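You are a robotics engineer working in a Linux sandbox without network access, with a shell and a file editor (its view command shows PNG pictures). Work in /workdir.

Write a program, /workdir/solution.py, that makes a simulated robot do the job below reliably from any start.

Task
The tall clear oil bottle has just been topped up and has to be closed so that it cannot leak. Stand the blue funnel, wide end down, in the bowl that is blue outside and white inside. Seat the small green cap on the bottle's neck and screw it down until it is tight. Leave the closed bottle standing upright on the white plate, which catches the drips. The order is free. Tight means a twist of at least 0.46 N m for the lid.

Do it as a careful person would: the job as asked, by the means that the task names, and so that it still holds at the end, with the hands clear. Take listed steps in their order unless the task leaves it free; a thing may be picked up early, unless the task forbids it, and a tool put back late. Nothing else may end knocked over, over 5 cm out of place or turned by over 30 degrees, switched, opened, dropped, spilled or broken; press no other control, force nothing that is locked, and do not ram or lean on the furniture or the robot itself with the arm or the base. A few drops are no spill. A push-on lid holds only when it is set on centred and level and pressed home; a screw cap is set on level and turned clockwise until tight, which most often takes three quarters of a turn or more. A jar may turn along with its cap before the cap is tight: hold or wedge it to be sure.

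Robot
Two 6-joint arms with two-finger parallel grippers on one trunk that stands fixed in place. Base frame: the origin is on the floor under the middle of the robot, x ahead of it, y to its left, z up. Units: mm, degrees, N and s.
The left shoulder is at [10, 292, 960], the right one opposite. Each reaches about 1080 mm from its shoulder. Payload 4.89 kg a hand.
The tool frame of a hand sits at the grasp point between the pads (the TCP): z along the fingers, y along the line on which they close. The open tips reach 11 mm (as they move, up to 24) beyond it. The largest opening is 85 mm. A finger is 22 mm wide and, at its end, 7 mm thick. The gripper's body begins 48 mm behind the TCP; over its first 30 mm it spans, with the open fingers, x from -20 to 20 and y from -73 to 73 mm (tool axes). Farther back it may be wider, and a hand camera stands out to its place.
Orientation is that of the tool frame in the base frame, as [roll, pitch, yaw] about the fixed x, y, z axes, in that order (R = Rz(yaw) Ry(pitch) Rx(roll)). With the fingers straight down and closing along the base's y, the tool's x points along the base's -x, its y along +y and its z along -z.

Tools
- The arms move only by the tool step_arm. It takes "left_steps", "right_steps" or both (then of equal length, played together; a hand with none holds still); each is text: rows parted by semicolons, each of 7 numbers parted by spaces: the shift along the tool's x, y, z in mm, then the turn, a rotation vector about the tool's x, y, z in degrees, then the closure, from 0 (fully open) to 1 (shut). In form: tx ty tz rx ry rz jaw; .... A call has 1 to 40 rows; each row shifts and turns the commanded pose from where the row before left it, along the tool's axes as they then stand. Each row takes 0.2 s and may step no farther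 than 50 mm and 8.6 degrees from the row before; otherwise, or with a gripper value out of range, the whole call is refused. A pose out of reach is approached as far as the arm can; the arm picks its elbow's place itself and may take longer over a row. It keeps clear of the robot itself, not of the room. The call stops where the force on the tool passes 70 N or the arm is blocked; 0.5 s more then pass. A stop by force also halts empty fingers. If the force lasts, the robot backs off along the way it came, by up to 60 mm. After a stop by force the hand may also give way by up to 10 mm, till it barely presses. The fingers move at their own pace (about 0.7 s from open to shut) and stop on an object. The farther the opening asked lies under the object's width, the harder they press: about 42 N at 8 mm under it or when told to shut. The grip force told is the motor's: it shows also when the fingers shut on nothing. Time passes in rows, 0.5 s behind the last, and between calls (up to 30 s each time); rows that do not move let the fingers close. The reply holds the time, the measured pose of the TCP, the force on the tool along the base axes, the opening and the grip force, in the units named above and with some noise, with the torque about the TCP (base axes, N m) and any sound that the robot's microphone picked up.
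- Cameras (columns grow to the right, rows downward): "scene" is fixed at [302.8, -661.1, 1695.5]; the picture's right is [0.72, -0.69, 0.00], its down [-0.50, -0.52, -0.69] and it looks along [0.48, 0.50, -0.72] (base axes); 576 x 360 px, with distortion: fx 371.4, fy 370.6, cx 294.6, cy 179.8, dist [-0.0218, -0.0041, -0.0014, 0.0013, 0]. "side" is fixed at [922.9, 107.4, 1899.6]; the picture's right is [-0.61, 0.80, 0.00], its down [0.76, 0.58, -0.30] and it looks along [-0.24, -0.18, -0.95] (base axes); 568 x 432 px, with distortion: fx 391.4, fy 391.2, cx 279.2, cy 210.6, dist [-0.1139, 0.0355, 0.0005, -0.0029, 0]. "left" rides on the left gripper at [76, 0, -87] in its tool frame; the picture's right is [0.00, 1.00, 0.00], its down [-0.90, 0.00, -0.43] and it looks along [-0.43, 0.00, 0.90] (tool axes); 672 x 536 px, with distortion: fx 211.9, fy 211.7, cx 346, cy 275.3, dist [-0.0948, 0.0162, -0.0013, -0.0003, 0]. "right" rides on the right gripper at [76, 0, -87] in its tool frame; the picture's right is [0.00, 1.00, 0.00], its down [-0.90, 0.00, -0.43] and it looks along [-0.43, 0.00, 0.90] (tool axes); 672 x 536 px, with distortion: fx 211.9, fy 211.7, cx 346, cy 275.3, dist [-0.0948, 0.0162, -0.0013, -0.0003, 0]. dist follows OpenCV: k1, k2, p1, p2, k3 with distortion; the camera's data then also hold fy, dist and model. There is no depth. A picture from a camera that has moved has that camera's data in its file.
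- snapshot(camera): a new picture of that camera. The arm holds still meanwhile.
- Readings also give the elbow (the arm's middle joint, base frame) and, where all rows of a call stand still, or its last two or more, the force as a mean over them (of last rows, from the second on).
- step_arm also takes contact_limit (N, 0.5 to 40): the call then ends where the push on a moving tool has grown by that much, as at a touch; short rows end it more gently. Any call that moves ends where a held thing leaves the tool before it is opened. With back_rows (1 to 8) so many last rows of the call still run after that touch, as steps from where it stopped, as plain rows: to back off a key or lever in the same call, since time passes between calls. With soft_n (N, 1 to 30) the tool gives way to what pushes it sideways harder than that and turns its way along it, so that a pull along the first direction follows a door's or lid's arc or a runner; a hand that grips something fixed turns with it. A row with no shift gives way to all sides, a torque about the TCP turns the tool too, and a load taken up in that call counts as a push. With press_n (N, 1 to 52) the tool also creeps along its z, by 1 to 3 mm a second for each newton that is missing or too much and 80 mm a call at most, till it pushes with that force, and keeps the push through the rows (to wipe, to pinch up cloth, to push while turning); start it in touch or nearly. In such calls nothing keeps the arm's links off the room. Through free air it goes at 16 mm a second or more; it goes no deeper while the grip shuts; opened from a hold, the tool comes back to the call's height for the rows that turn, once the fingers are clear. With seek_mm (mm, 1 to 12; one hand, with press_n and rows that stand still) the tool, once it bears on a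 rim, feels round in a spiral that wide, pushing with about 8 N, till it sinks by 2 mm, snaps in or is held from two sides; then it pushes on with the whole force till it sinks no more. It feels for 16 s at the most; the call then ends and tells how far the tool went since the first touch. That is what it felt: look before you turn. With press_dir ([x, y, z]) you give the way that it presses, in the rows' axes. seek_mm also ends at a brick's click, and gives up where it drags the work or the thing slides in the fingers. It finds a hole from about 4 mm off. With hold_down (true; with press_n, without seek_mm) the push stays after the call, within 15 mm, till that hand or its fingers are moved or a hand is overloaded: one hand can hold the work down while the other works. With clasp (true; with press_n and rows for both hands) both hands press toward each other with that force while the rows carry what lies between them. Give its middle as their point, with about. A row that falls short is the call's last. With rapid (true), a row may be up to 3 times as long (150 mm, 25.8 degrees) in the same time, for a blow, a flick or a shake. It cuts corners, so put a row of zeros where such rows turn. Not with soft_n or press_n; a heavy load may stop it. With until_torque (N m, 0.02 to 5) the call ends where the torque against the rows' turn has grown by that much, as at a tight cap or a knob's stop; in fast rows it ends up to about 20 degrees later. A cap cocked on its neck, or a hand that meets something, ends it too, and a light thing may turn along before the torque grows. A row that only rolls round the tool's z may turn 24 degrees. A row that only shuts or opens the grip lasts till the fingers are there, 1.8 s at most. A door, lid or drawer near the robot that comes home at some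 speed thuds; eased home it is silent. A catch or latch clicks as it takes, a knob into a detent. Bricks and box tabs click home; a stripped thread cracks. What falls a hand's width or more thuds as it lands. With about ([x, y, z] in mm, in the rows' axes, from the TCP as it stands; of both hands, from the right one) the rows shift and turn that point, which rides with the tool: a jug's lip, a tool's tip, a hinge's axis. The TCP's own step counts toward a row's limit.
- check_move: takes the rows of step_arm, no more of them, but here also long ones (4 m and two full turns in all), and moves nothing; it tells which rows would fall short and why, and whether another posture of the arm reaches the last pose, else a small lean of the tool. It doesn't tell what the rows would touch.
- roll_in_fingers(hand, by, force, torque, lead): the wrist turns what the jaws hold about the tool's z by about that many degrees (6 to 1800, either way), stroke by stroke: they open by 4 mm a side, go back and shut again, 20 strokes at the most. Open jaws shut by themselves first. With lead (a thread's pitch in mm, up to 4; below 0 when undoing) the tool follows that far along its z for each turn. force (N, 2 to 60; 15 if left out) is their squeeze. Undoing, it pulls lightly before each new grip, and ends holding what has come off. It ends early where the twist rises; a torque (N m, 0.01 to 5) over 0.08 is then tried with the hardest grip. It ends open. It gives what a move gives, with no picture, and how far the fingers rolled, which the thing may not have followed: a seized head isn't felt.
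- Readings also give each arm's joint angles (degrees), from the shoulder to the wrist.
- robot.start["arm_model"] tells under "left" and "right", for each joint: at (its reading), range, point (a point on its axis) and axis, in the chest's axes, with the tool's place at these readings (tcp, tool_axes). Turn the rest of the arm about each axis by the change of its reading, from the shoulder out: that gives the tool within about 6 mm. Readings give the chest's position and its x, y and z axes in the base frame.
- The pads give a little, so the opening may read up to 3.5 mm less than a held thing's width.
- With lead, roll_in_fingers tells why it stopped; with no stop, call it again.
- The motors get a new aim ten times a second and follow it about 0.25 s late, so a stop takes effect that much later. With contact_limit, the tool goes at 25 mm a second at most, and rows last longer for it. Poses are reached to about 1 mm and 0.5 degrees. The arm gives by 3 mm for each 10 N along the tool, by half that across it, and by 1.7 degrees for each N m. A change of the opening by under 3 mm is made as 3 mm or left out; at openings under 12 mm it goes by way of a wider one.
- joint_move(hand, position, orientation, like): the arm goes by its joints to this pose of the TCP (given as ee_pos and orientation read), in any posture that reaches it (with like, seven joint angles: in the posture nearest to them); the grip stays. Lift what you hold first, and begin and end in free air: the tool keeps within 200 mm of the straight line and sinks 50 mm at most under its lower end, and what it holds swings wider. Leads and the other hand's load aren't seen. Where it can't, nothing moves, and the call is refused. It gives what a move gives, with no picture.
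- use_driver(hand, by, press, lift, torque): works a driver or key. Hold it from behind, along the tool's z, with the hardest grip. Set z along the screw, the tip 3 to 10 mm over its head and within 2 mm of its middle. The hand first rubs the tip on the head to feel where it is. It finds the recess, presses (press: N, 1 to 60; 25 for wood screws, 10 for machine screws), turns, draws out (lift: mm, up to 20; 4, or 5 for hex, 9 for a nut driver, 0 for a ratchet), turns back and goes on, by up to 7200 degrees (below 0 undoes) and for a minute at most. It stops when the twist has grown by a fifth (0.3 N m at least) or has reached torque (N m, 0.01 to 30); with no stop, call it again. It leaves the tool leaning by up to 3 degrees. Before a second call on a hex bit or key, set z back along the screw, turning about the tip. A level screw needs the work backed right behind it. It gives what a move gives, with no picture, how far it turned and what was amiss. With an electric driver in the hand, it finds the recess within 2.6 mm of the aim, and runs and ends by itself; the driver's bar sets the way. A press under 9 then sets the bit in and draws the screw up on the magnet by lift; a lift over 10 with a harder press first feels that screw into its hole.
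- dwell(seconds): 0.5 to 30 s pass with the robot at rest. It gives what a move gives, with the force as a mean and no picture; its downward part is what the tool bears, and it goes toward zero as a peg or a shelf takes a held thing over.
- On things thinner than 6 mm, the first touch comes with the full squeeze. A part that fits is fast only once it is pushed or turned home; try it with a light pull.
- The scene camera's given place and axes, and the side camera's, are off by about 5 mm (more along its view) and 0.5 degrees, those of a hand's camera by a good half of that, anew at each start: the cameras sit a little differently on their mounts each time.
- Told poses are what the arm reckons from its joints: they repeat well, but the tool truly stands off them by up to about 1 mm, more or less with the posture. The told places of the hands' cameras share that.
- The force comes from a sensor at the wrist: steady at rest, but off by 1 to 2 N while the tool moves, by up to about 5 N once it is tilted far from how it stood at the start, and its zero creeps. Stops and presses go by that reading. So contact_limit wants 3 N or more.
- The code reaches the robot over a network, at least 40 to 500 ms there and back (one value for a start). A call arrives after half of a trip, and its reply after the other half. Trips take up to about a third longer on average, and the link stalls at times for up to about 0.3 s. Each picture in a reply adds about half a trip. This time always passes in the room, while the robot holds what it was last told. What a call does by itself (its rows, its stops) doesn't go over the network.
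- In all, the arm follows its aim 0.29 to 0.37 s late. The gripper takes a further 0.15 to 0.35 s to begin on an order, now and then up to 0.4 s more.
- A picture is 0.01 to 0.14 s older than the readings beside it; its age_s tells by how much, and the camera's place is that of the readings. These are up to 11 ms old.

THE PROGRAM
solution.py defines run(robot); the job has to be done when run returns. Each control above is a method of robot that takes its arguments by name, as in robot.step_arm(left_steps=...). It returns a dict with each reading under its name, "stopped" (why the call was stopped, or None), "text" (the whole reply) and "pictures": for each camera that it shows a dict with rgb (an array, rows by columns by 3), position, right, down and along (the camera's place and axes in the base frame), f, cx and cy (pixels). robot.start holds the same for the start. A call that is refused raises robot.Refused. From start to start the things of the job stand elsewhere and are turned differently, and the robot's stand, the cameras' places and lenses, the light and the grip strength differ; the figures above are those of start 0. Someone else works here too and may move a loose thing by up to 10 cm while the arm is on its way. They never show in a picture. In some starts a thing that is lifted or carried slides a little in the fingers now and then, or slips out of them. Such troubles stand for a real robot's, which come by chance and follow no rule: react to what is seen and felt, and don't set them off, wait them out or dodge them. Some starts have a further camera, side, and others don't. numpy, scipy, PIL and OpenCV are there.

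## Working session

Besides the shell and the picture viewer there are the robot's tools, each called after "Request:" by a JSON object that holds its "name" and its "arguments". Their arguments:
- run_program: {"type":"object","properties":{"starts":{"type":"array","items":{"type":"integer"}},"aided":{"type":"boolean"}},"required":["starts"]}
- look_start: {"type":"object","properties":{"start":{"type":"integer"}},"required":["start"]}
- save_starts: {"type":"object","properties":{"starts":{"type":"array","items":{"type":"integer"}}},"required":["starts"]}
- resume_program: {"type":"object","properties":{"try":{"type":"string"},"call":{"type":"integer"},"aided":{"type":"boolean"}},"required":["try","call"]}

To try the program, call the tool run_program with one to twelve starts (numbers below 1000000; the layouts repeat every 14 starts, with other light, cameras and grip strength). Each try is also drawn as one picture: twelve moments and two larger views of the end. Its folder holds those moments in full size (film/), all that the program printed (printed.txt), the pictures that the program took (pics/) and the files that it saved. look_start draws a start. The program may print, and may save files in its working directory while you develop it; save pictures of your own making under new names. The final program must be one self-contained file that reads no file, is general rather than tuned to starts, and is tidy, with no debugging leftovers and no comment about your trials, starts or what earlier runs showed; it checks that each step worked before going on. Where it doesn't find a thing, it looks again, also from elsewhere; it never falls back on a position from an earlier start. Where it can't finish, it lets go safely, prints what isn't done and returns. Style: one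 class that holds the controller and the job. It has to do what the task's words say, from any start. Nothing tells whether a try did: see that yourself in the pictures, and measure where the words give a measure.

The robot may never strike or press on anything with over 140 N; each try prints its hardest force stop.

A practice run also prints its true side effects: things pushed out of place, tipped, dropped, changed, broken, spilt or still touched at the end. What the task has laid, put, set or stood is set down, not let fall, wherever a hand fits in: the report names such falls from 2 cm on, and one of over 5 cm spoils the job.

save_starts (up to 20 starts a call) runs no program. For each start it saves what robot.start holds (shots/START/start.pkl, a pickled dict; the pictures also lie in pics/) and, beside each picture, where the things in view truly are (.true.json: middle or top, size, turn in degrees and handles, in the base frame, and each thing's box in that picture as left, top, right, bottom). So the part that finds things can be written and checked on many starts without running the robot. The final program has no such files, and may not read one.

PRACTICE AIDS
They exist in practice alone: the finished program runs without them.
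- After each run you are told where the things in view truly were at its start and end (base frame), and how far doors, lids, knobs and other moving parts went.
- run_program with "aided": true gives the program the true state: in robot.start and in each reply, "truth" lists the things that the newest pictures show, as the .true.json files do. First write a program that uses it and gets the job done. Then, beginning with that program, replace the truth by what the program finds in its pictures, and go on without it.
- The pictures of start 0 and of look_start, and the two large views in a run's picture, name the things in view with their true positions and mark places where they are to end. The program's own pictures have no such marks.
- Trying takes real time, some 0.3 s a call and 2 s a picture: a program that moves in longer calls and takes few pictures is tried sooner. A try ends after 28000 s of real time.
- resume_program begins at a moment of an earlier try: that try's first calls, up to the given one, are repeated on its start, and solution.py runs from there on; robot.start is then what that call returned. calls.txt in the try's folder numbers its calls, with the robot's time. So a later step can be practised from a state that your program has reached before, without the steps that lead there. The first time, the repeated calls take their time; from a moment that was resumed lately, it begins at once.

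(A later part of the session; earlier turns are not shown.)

```bash
cd /workdir && cat src/40_job.py
```

```text
    # ---------------------------------------------------------------- taking and setting down

    def plan_way(self, thing, goal, lift):
        """A short way for a lifted thing round the others: the places of its foot, and its room."""
        ends = [np.r_[place[:2], self.table + lift] for place in (self.at[thing], goal)]
        turns = np.vstack([(ends[0] + ends[1]) / 2, self.free_spots(-30) + lift * UP])
        others = np.vstack([self.bulk(other, place) for other, place in self.at.items()
                            if other != thing and self.apart(place, self.at[thing]) > 20])
        room = np.full(len(turns), 40.0)
        for end, own, other in product(ends, self.bulk(thing, ends[0]), others):
            if own[2] < other[3] + 8 and other[2] < own[3]:
                legs = (turns - end)[:, :2]
                share = np.clip(legs @ (other[:2] - end[:2]) / (np.sum(legs ** 2, axis=1) + 1e-9), 0, 1)
                room = np.minimum(room, self.apart(end[:2] + share[:, None] * legs, other) - own[4] - other[4])
        best = np.argmin(self.apart(turns, ends[0]) + self.apart(turns, ends[1]) - 8 * room)
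        return [ends[0], turns[best], ends[1]], room[best]

    def plan_grasp(self, thing, height, opening, hands, pitches, goal=None, lifts=(0,), places=None, wish=20):
        """A hand and its poses to take a thing at and, with a goal, to carry and set it down at.

        Gives (hand, poses), or None if there is no room.
        """
        place = {**self.at, **(places or {})}[thing]
        best, most = None, wish / 4
        for lift in lifts:
            way, width = ([], np.inf) if goal is None else self.plan_way(thing, goal, lift)
            feet = [place] if goal is None else [place, *way, goal]
            for hand, pitch, turn in product(hands, pitches, (0, -20, 20, -40, 40)):
                obstacles = self.obstacles(hand, (thing,), places)
                poses = [np.r_[foot + height * UP, self.bearing(hand, foot) + turn, pitch] for foot in feet]
                room = min(width, self.clearance(hand, [poses[0], self.backed(poses[0], STANDOFF)], obstacles, opening))
                if goal is not None and room > most:
                    room = min(room, self.clearance(hand, poses, obstacles, 35),
                               self.clearance(hand, [poses[-1], self.backed(poses[-1], STANDOFF)], obstacles, opening))
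                if room > most:
                    best, most = (hand, poses), room
                if room > wish:
                    return best
        return best

    def close_in(self, thing, hand, grasp, opening):
        """Bring the open jaws round a thing, looking at it on the way; give the pose reached."""
        reach = grasp[:3] - self.at[thing]
        self.opening[hand] = opening
        self.travel(hand, self.backed(grasp, STANDOFF))
        for distance, allowed in ((55, 25), (0, 6)):
            view = self.look(hand)
            before, self.at[thing] = self.at[thing], self.locate(thing, view)
            if self.apart(before, self.at[thing]) > allowed:
                raise RuntimeError(f"the {thing} has moved")
            if thing == "funnel":
                self.glimpses.append((view, self.at[thing]))
            grasp = np.r_[self.at[thing] + reach, grasp[3:]]
            self.move(hand, self.backed(grasp, distance), step=10, **({} if distance else {"contact_limit": 6}))
        return grasp

    def grip(self, hand, part):
        narrow, wide = WIDTHS[part]
        self.set_jaws(hand, 0)
        self.rest(hand, 3)
        if not narrow < self.state[hand + "_grip_width"] < wide:
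            raise RuntimeError(f"the {hand} hand did not get hold of the {part}")

    def check_held(self, hand, part):
        if self.state[hand + "_grip_width"] < WIDTHS[part][0]:
            raise RuntimeError(f"the {part} has slipped out of the {hand} hand")

    def touch_down(self, hand, depth, force=3.5):
        """Lower the hand by at most depth, till what it holds bears on something."""
        return self.follow(hand, [self.shifted(self.pose(hand), -depth * UP)], 2, contact_limit=force)

    def release(self, hand, opening=OPEN, distance=STANDOFF):
        """Open the jaws and draw the hand back along its fingers."""
        self.set_jaws(hand, opening)
        self.load[hand] = None
        self.move(hand, self.backed(self.pose(hand), distance), step=15)

    # ---------------------------------------------------------------- the funnel

    def stand_funnel(self):
        """Take the funnel by its spout and stand it level in the bowl."""
        plan = self.plan_grasp("funnel", SPOUT, 55, HANDS, (75, 62, 50, 40, 30),
                               self.at["bowl"] + FUNNEL_SEAT * UP, (90,))
        if plan is None:
            return False
        hand, (grasp, lifted, turn, above, end) = plan
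        grasp = self.close_in("funnel", hand, grasp, 55)
        tab = self.find_tab(self.glimpses)
        self.grip(hand, "spout")
        self.load[hand] = ("funnel", -SPOUT * UP)
        self.move(hand, np.r_[grasp[:2], lifted[2:]], step=20, eased=True)
        self.move(hand, turn, above, step=20)
        tab = Rotation.from_euler("z", end[3] - grasp[3], degrees=True).apply(tab)
        for _ in range(3):
            foot = self.line_up_funnel(hand, tab)
            height = self.pose(hand)[2] - foot[2]
            self.touch_down(hand, foot[2] - self.table - FUNNEL_SEAT + 20, 3)
            self.check_held(hand, "spout")
            if self.pose(hand)[2] - height - self.table < FUNNEL_SEAT + 9:
                break
            self.move(hand, np.r_[self.pose(hand)[:2], above[2:]], step=12)
        else:
            raise RuntimeError("the funnel does not go into the bowl")
        self.at["funnel"] = self.pose(hand)[:3] - height * UP
        self.release(hand, 55)
        return True

    def line_up_funnel(self, hand, tab):
        """Bring the funnel over the bowl so that both its rim and its tab fit in; give its place."""
        for _ in range(5):
            self.check_held(hand, "spout")
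            view, pose = self.look(hand), self.pose(hand)
            foot, share = self.fit("funnel", view, pose[:3] + self.load[hand][1], 5)
            if share < 0.3:
                foot, share = self.fit("funnel", view, self.search("funnel", [view], foot, 24)[0], 8)
            if share < 0.3:
                raise RuntimeError("the funnel is not seen in the hand")
            self.load[hand] = ("funnel", foot - pose[:3])
            self.at["bowl"] = self.locate("bowl", view)
            shift = (self.at["bowl"] - TAB_SHIFT * tab - foot) * [1, 1, 0]
            if np.linalg.norm(shift) < 1.3:
                break
            self.move(hand, self.shifted(pose, shift), step=12)
        return foot

    # ---------------------------------------------------------------- the bottle

    def plan_carry(self, goal, wish=20):
        """Plan to carry the bottle by its neck, as low as the things on the way allow."""
        lifts = (32,) if goal[2] > self.table + 1 or self.at["bottle"][2] > self.table + 1 else (14, 32)
        hands = sorted(HANDS, key=lambda hand: max(self.apart(self.chain[hand]["points"][0], place)
                                                   for place in (goal, self.at["bottle"])))
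        height, pitches = (CLOSED_CAP + 8, (85, 70, 55, 45, 35, 25)) if self.cap_on_neck else (NECK, (55, 45, 35, 25))
        return self.plan_grasp("bottle", height, OPEN, hands, pitches, goal, lifts, wish=wish)

    def carry_bottle(self, plan, onto_plate=False):
        hand, (grasp, lifted, turn, above, _) = plan
        height = grasp[2] - self.at["bottle"][2]
        grasp = self.close_in("bottle", hand, grasp, OPEN)
        self.grip(hand, "neck")
        self.load[hand] = ("bottle", -height * UP)
        self.move(hand, np.r_[grasp[:2], lifted[2:]], step=6)
        self.check_held(hand, "neck")
        self.move(hand, turn, above, step=18, eased=True)
        for _ in range(3 if onto_plate else 0):
            self.at["plate"] = self.locate("plate", self.look(hand))
            if self.apart(self.at["plate"], self.pose(hand)) < 4:
                break
            self.move(hand, np.r_[self.at["plate"][:2], above[2:]], step=18, eased=True)
        self.check_held(hand, "neck")
        if not self.touch_down(hand, above[2] - height - self.table + 12, 5):
            raise RuntimeError("the bottle found nothing to stand on")
        self.at["bottle"] = np.r_[self.pose(hand)[:2], self.table + onto_plate * PLATE_FLOOR]
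        self.release(hand)

    def plan_cap_grasp(self, places=None, wish=20):
        """The heading at which the right hand has most room to look at the cap and take it."""
        cap, best, most = self.at["cap"], None, wish / 2
        obstacles = self.obstacles("right", ("cap",), places)
        for turn in (0, 30, -30, 60, -60, 90, -90, 115, -115):
            heading = self.bearing("right", cap) + turn
            above = [np.r_[cap + CAP_LOOK * UP, heading + side, 90] for side in (50, -50, 0)]
            room = self.clearance("right", above + [np.r_[cap + CAP_GRIP * UP, heading, 90]], obstacles, 62)
            if room > most:
                best, most = heading, room
            if room > wish:
                break
        return best

    def plan_hold(self, places=None, wish=20):
        return self.plan_grasp("bottle", SHOULDER, OPEN, ("left",), (20, 30), places=places, wish=wish)

    def suits_closing(self, spot, wish):
        """Whether the bottle can be held and capped at this spot."""
        places, bearing = {"bottle": spot}, self.bearing("right", spot)
        column = [np.r_[spot + height * UP, bearing, 90] for height in (NECK_LOOK + wish / 2, MOUTH)]
        return (self.clearance("right", column, self.obstacles("right", ("bottle", "cap"))) > wish / 2
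                and self.plan_hold(places, wish) is not None
                and (self.cap_on_neck or self.plan_cap_grasp(places, wish) is not None))

    def bring_bottle_near(self):
        """Carry the bottle to where both hands can work on it, toward the plate."""
        bottle = self.at["bottle"]
        for margin, space, wish in ((45, 85, 24), (25, 65, 16)):
            spots = self.free_spots(margin)
            for thing, place in self.at.items():
                if thing != "bottle" and not (thing == "cap" and self.cap_on_neck):
                    spots = spots[self.apart(spots, place) > BULK[thing][0][2] + space]
            cost = self.apart(spots, bottle) + 0.5 * self.apart(spots, self.at.get("plate", bottle))
            for spot in spots[np.argsort(cost)]:
                plan = self.suits_closing(spot, wish) and self.plan_carry(spot)
                if plan:
                    self.carry_bottle(plan)
                    return True
        return False

    def stand_bottle_on_plate(self):
        plan = self.plan_carry(self.at["plate"] + PLATE_FLOOR * UP)
        if plan is None:
            return False
        self.carry_bottle(plan, onto_plate=True)
        return True

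    # ---------------------------------------------------------------- the cap

    def close_bottle(self):
        """Hold the bottle with the left hand, and seat and tighten the cap with the right."""
        if not self.suits_closing(self.at["bottle"], 10):
            return self.bring_bottle_near()
        hand = "right"
        gripped = None if self.cap_on_neck else self.take_cap()
        bottle = self.at["bottle"]
        self.travel(hand, np.r_[bottle + NECK_LOOK * UP, self.bearing(hand, bottle), 90])
        self.hold_bottle()
        first = self.pose(hand)[3] + self.roll_room(hand, -1)
        self.circle_round(hand, "bottle", [np.r_[NECK_LOOK * UP, first - turn, 90] for turn in (180, 90, 0)], 3.0)
        self.rest(hand, 4)
        slack = self.state[hand + "_wrist_torque"][2]
        if gripped is not None:
            self.seat_cap(gripped)
        else:
            self.regrip_cap()
        self.screw_down(slack)
        self.tight = True
        self.release("right", distance=NECK_LOOK - CLOSED_CAP - CAP_GRIP)
        self.release("left")
        return True

    def hold_bottle(self):
        self.at["bottle"] = self.locate("bottle", self.look("right"))
        plan = self.plan_hold(wish=10)
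        if plan is None:
            raise RuntimeError("there is no room to hold the bottle")
        grasp = plan[1][0]
        self.opening["left"] = OPEN
        self.travel("left", self.backed(grasp, STANDOFF))
        for distance in (60, 0):
            if self.apart(self.locate("bottle", self.look("right")), grasp) > 4:
                raise RuntimeError("the bottle has moved")
            self.move("left", self.backed(grasp, distance), step=10, contact_limit=6)
        self.grip("left", "shoulder")

    def take_cap(self):
        """Pick the cap up centred between the fingers; give its place in the tool's axes, as seen."""
        hand, heading = "right", self.plan_cap_grasp(wish=10)
        self.opening[hand] = 62
        self.circle_round(hand, "cap", [np.r_[CAP_LOOK * UP, heading + side, 90] for side in (50, -50, 0)], 3.0)
        grasp = np.r_[self.at["cap"] + CAP_GRIP * UP, heading, 90]
        self.move(hand, self.shifted(grasp, 25 * UP), step=15)
        if self.apart(self.locate("cap", self.look(hand)), grasp) > 5:
            raise RuntimeError("the cap has moved")
        self.move(hand, self.shifted(grasp, 2 * UP), step=6, contact_limit=6)
        self.settle(hand, grasp)
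        self.grip(hand, "cap")
        self.load[hand] = ("cap", -CAP_GRIP * UP)
        return self.cap_in_hand()

    def cap_in_hand(self):
        """Where the camera sees the held cap, in the tool's axes."""
        self.check_held("right", "cap")
        view, (tcp, frame) = self.look("right"), self.tool("right")
        places = np.array([tcp + frame @ [x, 0, CAP_GRIP + z] for x in range(-10, 11, 2) for z in range(-12, 13, 2)])
        place = places[np.argmax(self.match("cap", view, places, 1.5))]
        place, share = self.fit("cap", view, place, 15)
        if share < 0.45:
            raise RuntimeError("the cap does not sit level in the fingers")
        return frame.T @ (place - tcp)

    def seat_cap(self, gripped):
        """Set the held cap on the neck and press it down to the thread."""
        hand = "right"
        slid = (self.cap_in_hand() - gripped) * 0
        pose = np.r_[self.at["bottle"] + (MOUTH + CAP_GRIP) * UP - self.tool(hand)[1] @ slid, self.pose(hand)[3], 90]
        self.move(hand, self.shifted(pose, 20 * UP), step=15)
        self.settle(hand, self.shifted(pose, 7 * UP))
        self.touch_down(hand, 24)
        for feel in ({}, {"seek_mm": 4}, {"seek_mm": 7}):
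            self.rest(hand, 8, press_n=9, **feel)
            self.check_held(hand, "cap")
            if pose[2] - self.pose(hand)[2] > 7:
                break
        else:
            raise RuntimeError("the cap does not go down over the neck")
        self.load[hand], self.cap_on_neck = None, True
        if slid.any() or feel:
            self.regrip_cap()

    def regrip_cap(self):
        """Grip the cap that sits on the neck anew, on the bottle's axis."""
        hand = "right"
        self.set_jaws(hand, 55)
        pose = np.r_[self.at["bottle"] + (CLOSED_CAP + CAP_GRIP) * UP, self.pose(hand)[3], 90]
        self.move(hand, self.shifted(pose, 2 * UP), step=10, contact_limit=6)
        self.settle(hand, pose)
        self.grip(hand, "cap")

    def roll_room(self, hand, way):
        """How far the wrist can still roll about the fingers, clockwise (1) or against it (-1)."""
        chain = self.chain[hand]
        way *= np.sign(chain["axes"][5] @ chain["frame"][:, 2])
        return abs(chain["range"][5][int(way > 0)] - self.joints(hand)[5]) - 8

    def roll(self, hand, angle, step, still=0, **options):
        """Roll the hand about its downward fingers; tell how far it went."""
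        count, before = int(np.ceil(abs(angle) / step)), self.pose(hand)[3]
        self.play(hand, [[0, 0, 0, 0, 0, angle / count]] * count + [[0] * 6] * still, **options)
        self.heading[hand] = before - angle
        return before - self.pose(hand)[3]

    def screw_down(self, slack):
        """Turn the cap clockwise under a light push till the twist, read at rest, shows it tight."""
        hand, turned, twist, readings = "right", 0.0, 0.0, []
        while turned < 1000:
            if self.roll_room(hand, 1) < 15:
                self.set_jaws(hand, 50)
                self.roll(hand, -240, 20)
                self.grip(hand, "cap")
            if turned < 190 and twist < 0.15:
                turned += self.roll(hand, min(50, self.roll_room(hand, 1)), 5, 2, press_n=8, until_torque=0.25)
            else:
                angle = np.clip((TIGHTEN_TO + 0.04 - twist) / TWIST_PER_DEGREE, 2, 12)
                turned += self.roll(hand, angle, 4, 3, press_n=8 if twist < 0.15 else 16)
            self.check_held(hand, "cap")
            twist = self.state[hand + "_wrist_torque"][2] - slack
            readings.append(twist)
            slipping = len(readings) > 8 and min(readings[-4:]) > TIGHT + 0.06 and twist < max(readings[-8:-4])
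            if twist > TIGHTEN_TO or slipping:
                print(f"The cap is tight at {twist:.2f} N m, after {turned:.0f} degrees.")
                return
        raise RuntimeError("the cap does not get tight")

    # ---------------------------------------------------------------- the whole job

    def let_go(self):
        """Set down what a hand carries, open it and draw it back."""
        for hand in ("right", "left"):
            gripping = self.opening[hand] == 0
            if self.load[hand] and self.state[hand + "_grip_width"] > 8:
                thing, offset = self.load[hand]
                if thing == "cap":
                    self.move(hand, np.r_[self.pose(hand)[:2], self.at["bottle"][2] + NECK_LOOK, self.pose(hand)[3:]])
                self.travel(hand, np.r_[self.at[thing] - offset + 20 * UP, self.pose(hand)[3:]])
                self.touch_down(hand, 45)
            if gripping:
                self.release(hand)
            self.load[hand] = None

    def open_tasks(self):
        """What is still to do by the last survey, each with its step and whether that can begin."""
        def seen(*things):
            return not set(things) & set(self.missing)

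        tasks, closed = {}, self.cap_on_neck and self.tight
        if not (seen("funnel", "bowl") and self.at["funnel"][2] > self.table + 30):
            tasks["the funnel does not stand in the bowl"] = (self.stand_funnel, seen("funnel", "bowl"))
        if not closed:
            tasks["the bottle is not closed tight"] = (self.close_bottle, seen("bottle", "cap"))
        if not (seen("bottle", "plate") and self.apart(self.at["bottle"], self.at["plate"]) < 20):
            tasks["the bottle does not stand on the plate"] = (self.stand_bottle_on_plate,
                                                               closed and seen("bottle", "plate"))
        return tasks

    def run(self):
        for _ in range(16):
            try:
                self.survey()
                if not self.table_felt:
                    self.feel_table()
                    continue
                for hand in HANDS:
                    if hand not in self.calibrated:
                        self.calibrate(hand)
                        self.park()
                if not any(step() for step, ready in self.open_tasks().values() if ready):
                    break
            except (RuntimeError, self.robot.Refused) as trouble:
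                print(f"Setback: {trouble}.")
                self.let_go()
        tasks = self.open_tasks()
        print("Not done: " + "; ".join(tasks) + "." if tasks else "The job is done.")


def run(robot):
    Job(robot).run()
```

```bash
cd /workdir; ls runs | tail -20; grep -h -i "setback" runs/015_*/printed.txt | cut -c1-200 | sort | uniq -c | sort -rn | head -40
```

```text
009_start27
009_start28
010_start0
011_start0
012_start0
013_start0
014_start0
015_start43
015_start44
015_start45
015_start46
015_start47
015_start48
015_start49
015_start50
015_start51
015_start52
015_start53
015_start54
016_start53
     14 Setback: the cap is not where it was.
     11 Setback: the right hand fell short of its aim.
      4 Setback: the funnel does not go into the bowl.
      3 Setback: the funnel has moved.
      1 Setback: the left hand stopped in row 7 (left hand): the held thing left the tool; the commanded pose is now the measured one.
      1 Setback: the bowl is not where it was.
```

```bash
cd /workdir && grep -n -B12 -A6 "fell short" runs/015_start43/printed.txt | cut -c1-260 | head -60; tail -30 runs/016_start53/printed.txt | cut -c1-250; cat runs/016_start53/log.txt 2>/dev/null | cut -c1-250 | tail -20
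```

```text
54-231   roll 49 z 1026.5 Mz 0.03 F [-2.8, -0.4, 7.3]
55-234   roll 50 z 1025.9 Mz 0.05 F [-3.4, -0.2, 9.1]
56-238   roll 50 z 1025.4 Mz 0.04 F [-3.7, -0.6, 8.5]
57-241   roll 50 z 1024.7 Mz 0.05 F [-3.4, -0.8, 8.8]
58-244   roll 12 z 1024.6 Mz 0.04 F [-3.4, -1.0, 7.4]
59-246   roll 12 z 1024.4 Mz 0.04 F [-3.7, -0.8, 6.7]
60-248   roll 12 z 1024.3 Mz 0.04 F [-2.9, 1.2, 7.4]
61-250   roll 11 z 1024.2 Mz 0.22 F [-3.3, -0.2, 7.2]
62-252   roll 11 z 1023.9 Mz 0.37 F [-2.4, -0.2, 16.6]
63-254   roll 7 z 1023.8 Mz 0.64 F [-2.9, -0.4, 16.8]
64-257   roll 2 z 1023.7 Mz 0.66 F [-2.1, -0.5, 16.1]
65-The cap is tight at 0.66 N m, after 267 degrees.
66:Setback: the right hand fell short of its aim.
67-262 let go {'left': None, 'right': None} {'left': 56.9, 'right': 85.2} ['cap:[ 764.  -26. 1078.] yaw 77.0 tilt 0', 'funnel:[742.3 282.4 795. ] yaw 15.0 tilt 1', 'bottle:[763. -26. 740.] yaw 162.0 tilt 0']
68-274 survey plate[-1.  1.] bowl[-1.   0.2] bottle[-2.6  0.8] funnel[-6.4 -0.2] cap[-2.6  0.8] missing [] on neck True | funnel:[742.3 282.4 795. ] yaw 15.0 tilt 1 bottle tilt 0
69-280 carry right [ 760.4  -25.2 1040.4   29.4   85. ] [ 788.2 -224.1 1040.4   15.1   85. ] [ 816.  -423.  1040.4   -0.2   85. ]
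70-280 close_in bottle right [ 760.4  -25.2 1008.4   29.4   85. ]
71-282   locate bottle [-0.4  1.5  1.4] q 1.00 look 40
72-285   locate bottle [-0.7  1.3  1.4] q 1.00 look 41
right [ 779.2  -35.4 1022.5  -84.7   90.1] [-5.3, -0.8, 16.1]
[ 778.8  -35.3 1022.5  -84.1   90.1] [0.4, -0.6, 0.3] 85.2 221.6
None [ 778.8  -35.4 1100.5  -84.1   90.1] [ 779.7  -36.2 1092.1  -86.2   90.2] lbow: [363.2, -311.1, 1238.1]
right joints allow a turn about the tool's z of: [70.0, -280.0]
chest position: [-0.1, -0.2, 960.2]
chest axes: [[1.0, 0.0, 0.0001], [0.0, 1.0, 0.0], [-0.0001, 0.0, 1.0]]
left [780.8 -36.8 962.9 -32.2  19.3] [-0.3, 0.3, 7.2]
[780.9 -36.9 962.9 -32.2  19.4] [-1.7, 2.1, 2.9] 85.2 226.1
None [701.1  13.4 996.1 -32.2  19.4] [700.6  13.2 994.2 -32.2  19.8] lbow: [363.0, -311.1, 1237.0]
left joints allow a turn about the tool's z of: [170.0, -180.0]
chest position: [-0.2, -0.2, 960.2]
chest axes: [[1.0, 0.0, 0.0001], [0.0, 1.0, 0.0], [-0.0001, 0.0, 1.0]]
```

```bash
cd /workdir && cat runs/015_start43/printed.txt | cut -c1-220; tail -50 runs/015_start43/calls.txt | cut -c1-200
```

```text
4 survey plate[-7.  4.] bowl[-4. -3.] bottle[-10.  -6.] funnel[-2.   1.1] cap[nan nan] missing [] on neck False | funnel:[773.   73.9 740. ] yaw -5.0 tilt 0 bottle tilt 0
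20 table 741.4
25 survey plate[-1.  1.] bowl[-1.  0.] bottle[-4. -6.] funnel[1.  1.1] cap[nan nan] missing [] on neck False | funnel:[773.   73.9 740. ] yaw -5.0 tilt 0 bottle tilt 0
33   locate bowl [-1.5  2.   1.4] q 0.77 look 5
37   locate bowl [1.1 0.6 1.4] q 1.00 look 6
40   locate bowl [-1.   1.6  1.4] q 1.00 look 7
44   locate bowl [-1.7 -0.8  1.4] q 1.00 look 8
44 round left bowl err [-0.2 -0.1  1.4] mount [-0.8 -1.5 -0.3]
53   locate cap [ 4.2 -0.7  1.4] q 1.00 look 9
57   locate cap [-2.1 -1.3  1.4] q 1.00 look 10
61   locate cap [ 1.7 -1.1  1.4] q 1.00 look 11
64   locate cap [2.5 2.3 1.4] q 1.00 look 12
64 round right cap err [-0.1  1.   1.4] mount [ 2.6  2.9 -3.7]
70 close_in funnel left [774.   75.  846.4 -25.8  75. ]
73   locate funnel [1.7 1.7 1.4] q 0.89 look 13
Setback: the funnel has moved.
73 let go {'left': None, 'right': None} {'left': 55.2, 'right': 85.2} ['cap:[ 730. -150.  740.] yaw -90.0 tilt 0', 'funnel:[737.   32.9 740. ] yaw -5.0 tilt 0', 'bottle:[919.  63. 740.] yaw 170.0 tilt 0']
78 survey plate[-1.  1.] bowl[-0.2  2.9] bottle[-1. -9.] funnel[1.7 3.7] cap[-0.1  1. ] missing [] on neck False | funnel:[713.    6.9 740. ] yaw -5.0 tilt 0 bottle tilt 0
82 close_in funnel left [714.7  10.5 846.4 -32.   75. ]
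85   locate funnel [1.2 0.3 1.4] q 0.89 look 16
88   locate funnel [1.1 0.3 1.4] q 0.90 look 17
92 tab -5 true -5.0
95 grip left spout 18.0 37.0 [714.2   7.2 847.3 -31.9  75. ]
102   locate bowl [ 0.1 -0.   1.4] q 0.64 look 18
103   locate bowl [-0.   0.2  1.4] q 0.67 look 19
103 lined up; foot err [-0.2  0.3  3.5] funnel:[742.4 282.2 829. ] yaw 16.0 tilt 0 bowl:[751. 285. 740.] yaw -165.0 tilt None
109 touch left [742.6 282.2 904.  -11.   75.1] True [-1.4, -0.8, -0.1]
117 survey plate[-1.  1.] bowl[-1.   0.2] bottle[-1. -9.] funnel[-6.4 -0.2] cap[-0.1  1. ] missing [] on neck False | funnel:[742.3 282.4 795. ] yaw 15.0 tilt 1 bottle tilt 0
121 carry left [ 918.    54.  1017.4  -23.1   55. ] [ 840.4   14.  1017.4  -27.5   55. ] [ 762.9  -25.9 1017.4  -32.4   55. ]
121 close_in bottle left [ 918.    54.  1003.4  -23.1   55. ]
126   locate bottle [-0.6  0.   1.4] q 0.63 look 22
128   locate bottle [-0.4  0.   1.4] q 0.56 look 23
136 grip left neck 31.9 37.1 [ 918.4   63.  1003.7  -22.8   54.9]
144 touch left [ 762.1  -25.9 1009.8  -32.3   55. ] True [0.5, -0.2, -6.1]
152 survey plate[-1.  1.] bowl[-1.   0.2] bottle[-0.9  9.1] funnel[-3.4 -0.2] cap[-0.1  1. ] missing [] on neck False | funnel:[742.3 282.4 795. ] yaw 15.0 tilt 1 bottle tilt 0
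160   locate cap [-0.1  1.   1.4] q 1.00 look 26
166   locate cap [0.8 0.9 1.4] q 1.00 look 27
171   locate cap [-0.8  1.   1.4] q 1.00 look 28
171 round right cap err [0.1 0.6 1.4] mount [ 0.  -0.5 -0. ]
173   locate cap [-0.2  1.3  1.4] q 1.00 look 29
181 grip right cap 36.5 36.3 [ 729.8 -149.   765.7   21.8   89.9]
181 cap in hand [ 5.7  0.4 13.1] q 0.58 true [ 0.2 -1.  25.7] 0
188   locate bottle [-0.5  1.2  1.4] q 0.68 look 31
192   locate bottle [-0.3  0.6  1.4] q 0.70 look 32
195   locate bottle [-0.5  0.8  1.4] q 0.70 look 33
203 grip left shoulder 58.8 36.1 [763.5 -24.4 962.1 -32.6  19.7]
205   locate bottle [-0.1  0.8  1.4] q 0.63 look 34
211   locate bottle [0.4 0.3 1.4] q 0.77 look 35
216   locate bottle [1.  0.8 1.4] q 0.82 look 36
216 round right bottle err [0.4 0.8 1.4] mount [-0.5 -0.1 -0.2]
219 cap in hand [ 3.5  0.5 19.2] q 0.91 true [ 0.5  0.8 25.8] 0
225 touch right [ 763.9  -25.2 1038.7  187.    90.2] True [0.5, -0.3, 1.2]
228 press {'press_n': 9} [ 762.9  -24.9 1027.   187.    90.1] [-1.4, 0.4, 9.0]
231   roll 49 z 1026.5 Mz 0.03 F [-2.8, -0.4, 7.3]
234   roll 50 z 1025.9 Mz 0.05 F [-3.4, -0.2, 9.1]
238   roll 50 z 1025.4 Mz 0.04 F [-3.7, -0.6, 8.5]
241   roll 50 z 1024.7 Mz 0.05 F [-3.4, -0.8, 8.8]
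244   roll 12 z 1024.6 Mz 0.04 F [-3.4, -1.0, 7.4]
246   roll 12 z 1024.4 Mz 0.04 F [-3.7, -0.8, 6.7]
248   roll 12 z 1024.3 Mz 0.04 F [-2.9, 1.2, 7.4]
250   roll 11 z 1024.2 Mz 0.22 F [-3.3, -0.2, 7.2]
252   roll 11 z 1023.9 Mz 0.37 F [-2.4, -0.2, 16.6]
254   roll 7 z 1023.8 Mz 0.64 F [-2.9, -0.4, 16.8]
257   roll 2 z 1023.7 Mz 0.66 F [-2.1, -0.5, 16.1]
The cap is tight at 0.66 N m, after 267 degrees.
Setback: the right hand fell short of its aim.
262 let go {'left': None, 'right': None} {'left': 56.9, 'right': 85.2} ['cap:[ 764.  -26. 1078.] yaw 77.0 tilt 0', 'funnel:[742.3 282.4 795. ] yaw 15.0 tilt 1', 'bottle:[763. -26. 740.] yaw 162.0 tilt 0']
274 survey plate[-1.  1.] bowl[-1.   0.2] bottle[-2.6  0.8] funnel[-6.4 -0.2] cap[-2.6  0.8] missing [] on neck True | funnel:[742.3 282.4 795. ] yaw 15.0 tilt 1 bottle tilt 0
280 carry right [ 760.4  -25.2 1040.4   29.4   85. ] [ 788.2 -224.1 1040.4   15.1   85. ] [ 816.  -423.  1040.4   -0.2   85. ]
280 close_in bottle right [ 760.4  -25.2 1008.4   29.4   85. ]
282   locate bottle [-0.4  1.5  1.4] q 1.00 look 40
285   locate bottle [-0.7  1.3  1.4] q 1.00 look 41
293 grip right neck 36.0 36.9 [ 762.7  -24.5 1008.2   29.3   84.7]
303   locate plate [-1.3  1.   1.4] q 0.72 look 42
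307 touch right [ 817.3 -423.6 1014.6    0.1   85.4] True [0.2, 0.8, -4.4]
316 survey plate[-1.3  4. ] bowl[-1.   3.2] bottle[0.3 1.4] funnel[-6.4 -0.2] cap[0.3 1.4] missing [] on neck True | funnel:[742.3 282.4 795. ] yaw 15.0 tilt 1 bottle tilt 0
The job is done.
cpu 16
107 210.8 s step_arm
108 211.1 s snapshot
109 216.3 s step_arm
110 216.7 s snapshot
111 218.9 s step_arm
112 219.3 s snapshot
113 221.3 s step_arm
114 222.7 s step_arm
115 225.0 s step_arm
116 227.7 s step_arm
117 231.1 s step_arm
118 234.5 s step_arm
119 237.9 s step_arm
120 241.3 s step_arm
121 243.5 s step_arm
122 245.7 s step_arm
123 247.9 s step_arm
124 250.1 s step_arm
125 252.4 s step_arm
126 254.4 s step_arm
127 256.9 s step_arm
128 259.6 s step_arm
129 261.8 s step_arm
130 264.2 s step_arm
131 266.7 s step_arm
132 270.4 s step_arm
133 274.1 s step_arm
134 274.4 s snapshot
135 274.9 s snapshot
136 278.3 s step_arm
137 279.5 s step_arm
138 282.4 s step_arm
139 282.7 s snapshot
140 285.0 s step_arm
141 285.3 s snapshot
142 288.8 s step_arm
143 290.9 s step_arm
144 292.6 s step_arm
145 294.8 s step_arm
146 302.7 s step_arm
147 303.0 s snapshot
148 307.2 s step_arm
149 309.4 s step_arm
150 311.8 s step_arm
151 313.0 s step_arm
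152 315.6 s step_arm
153 316.0 s snapshot
154 316.5 s snapshot
155 318.9 s step_arm
156 320.1 s step_arm
```

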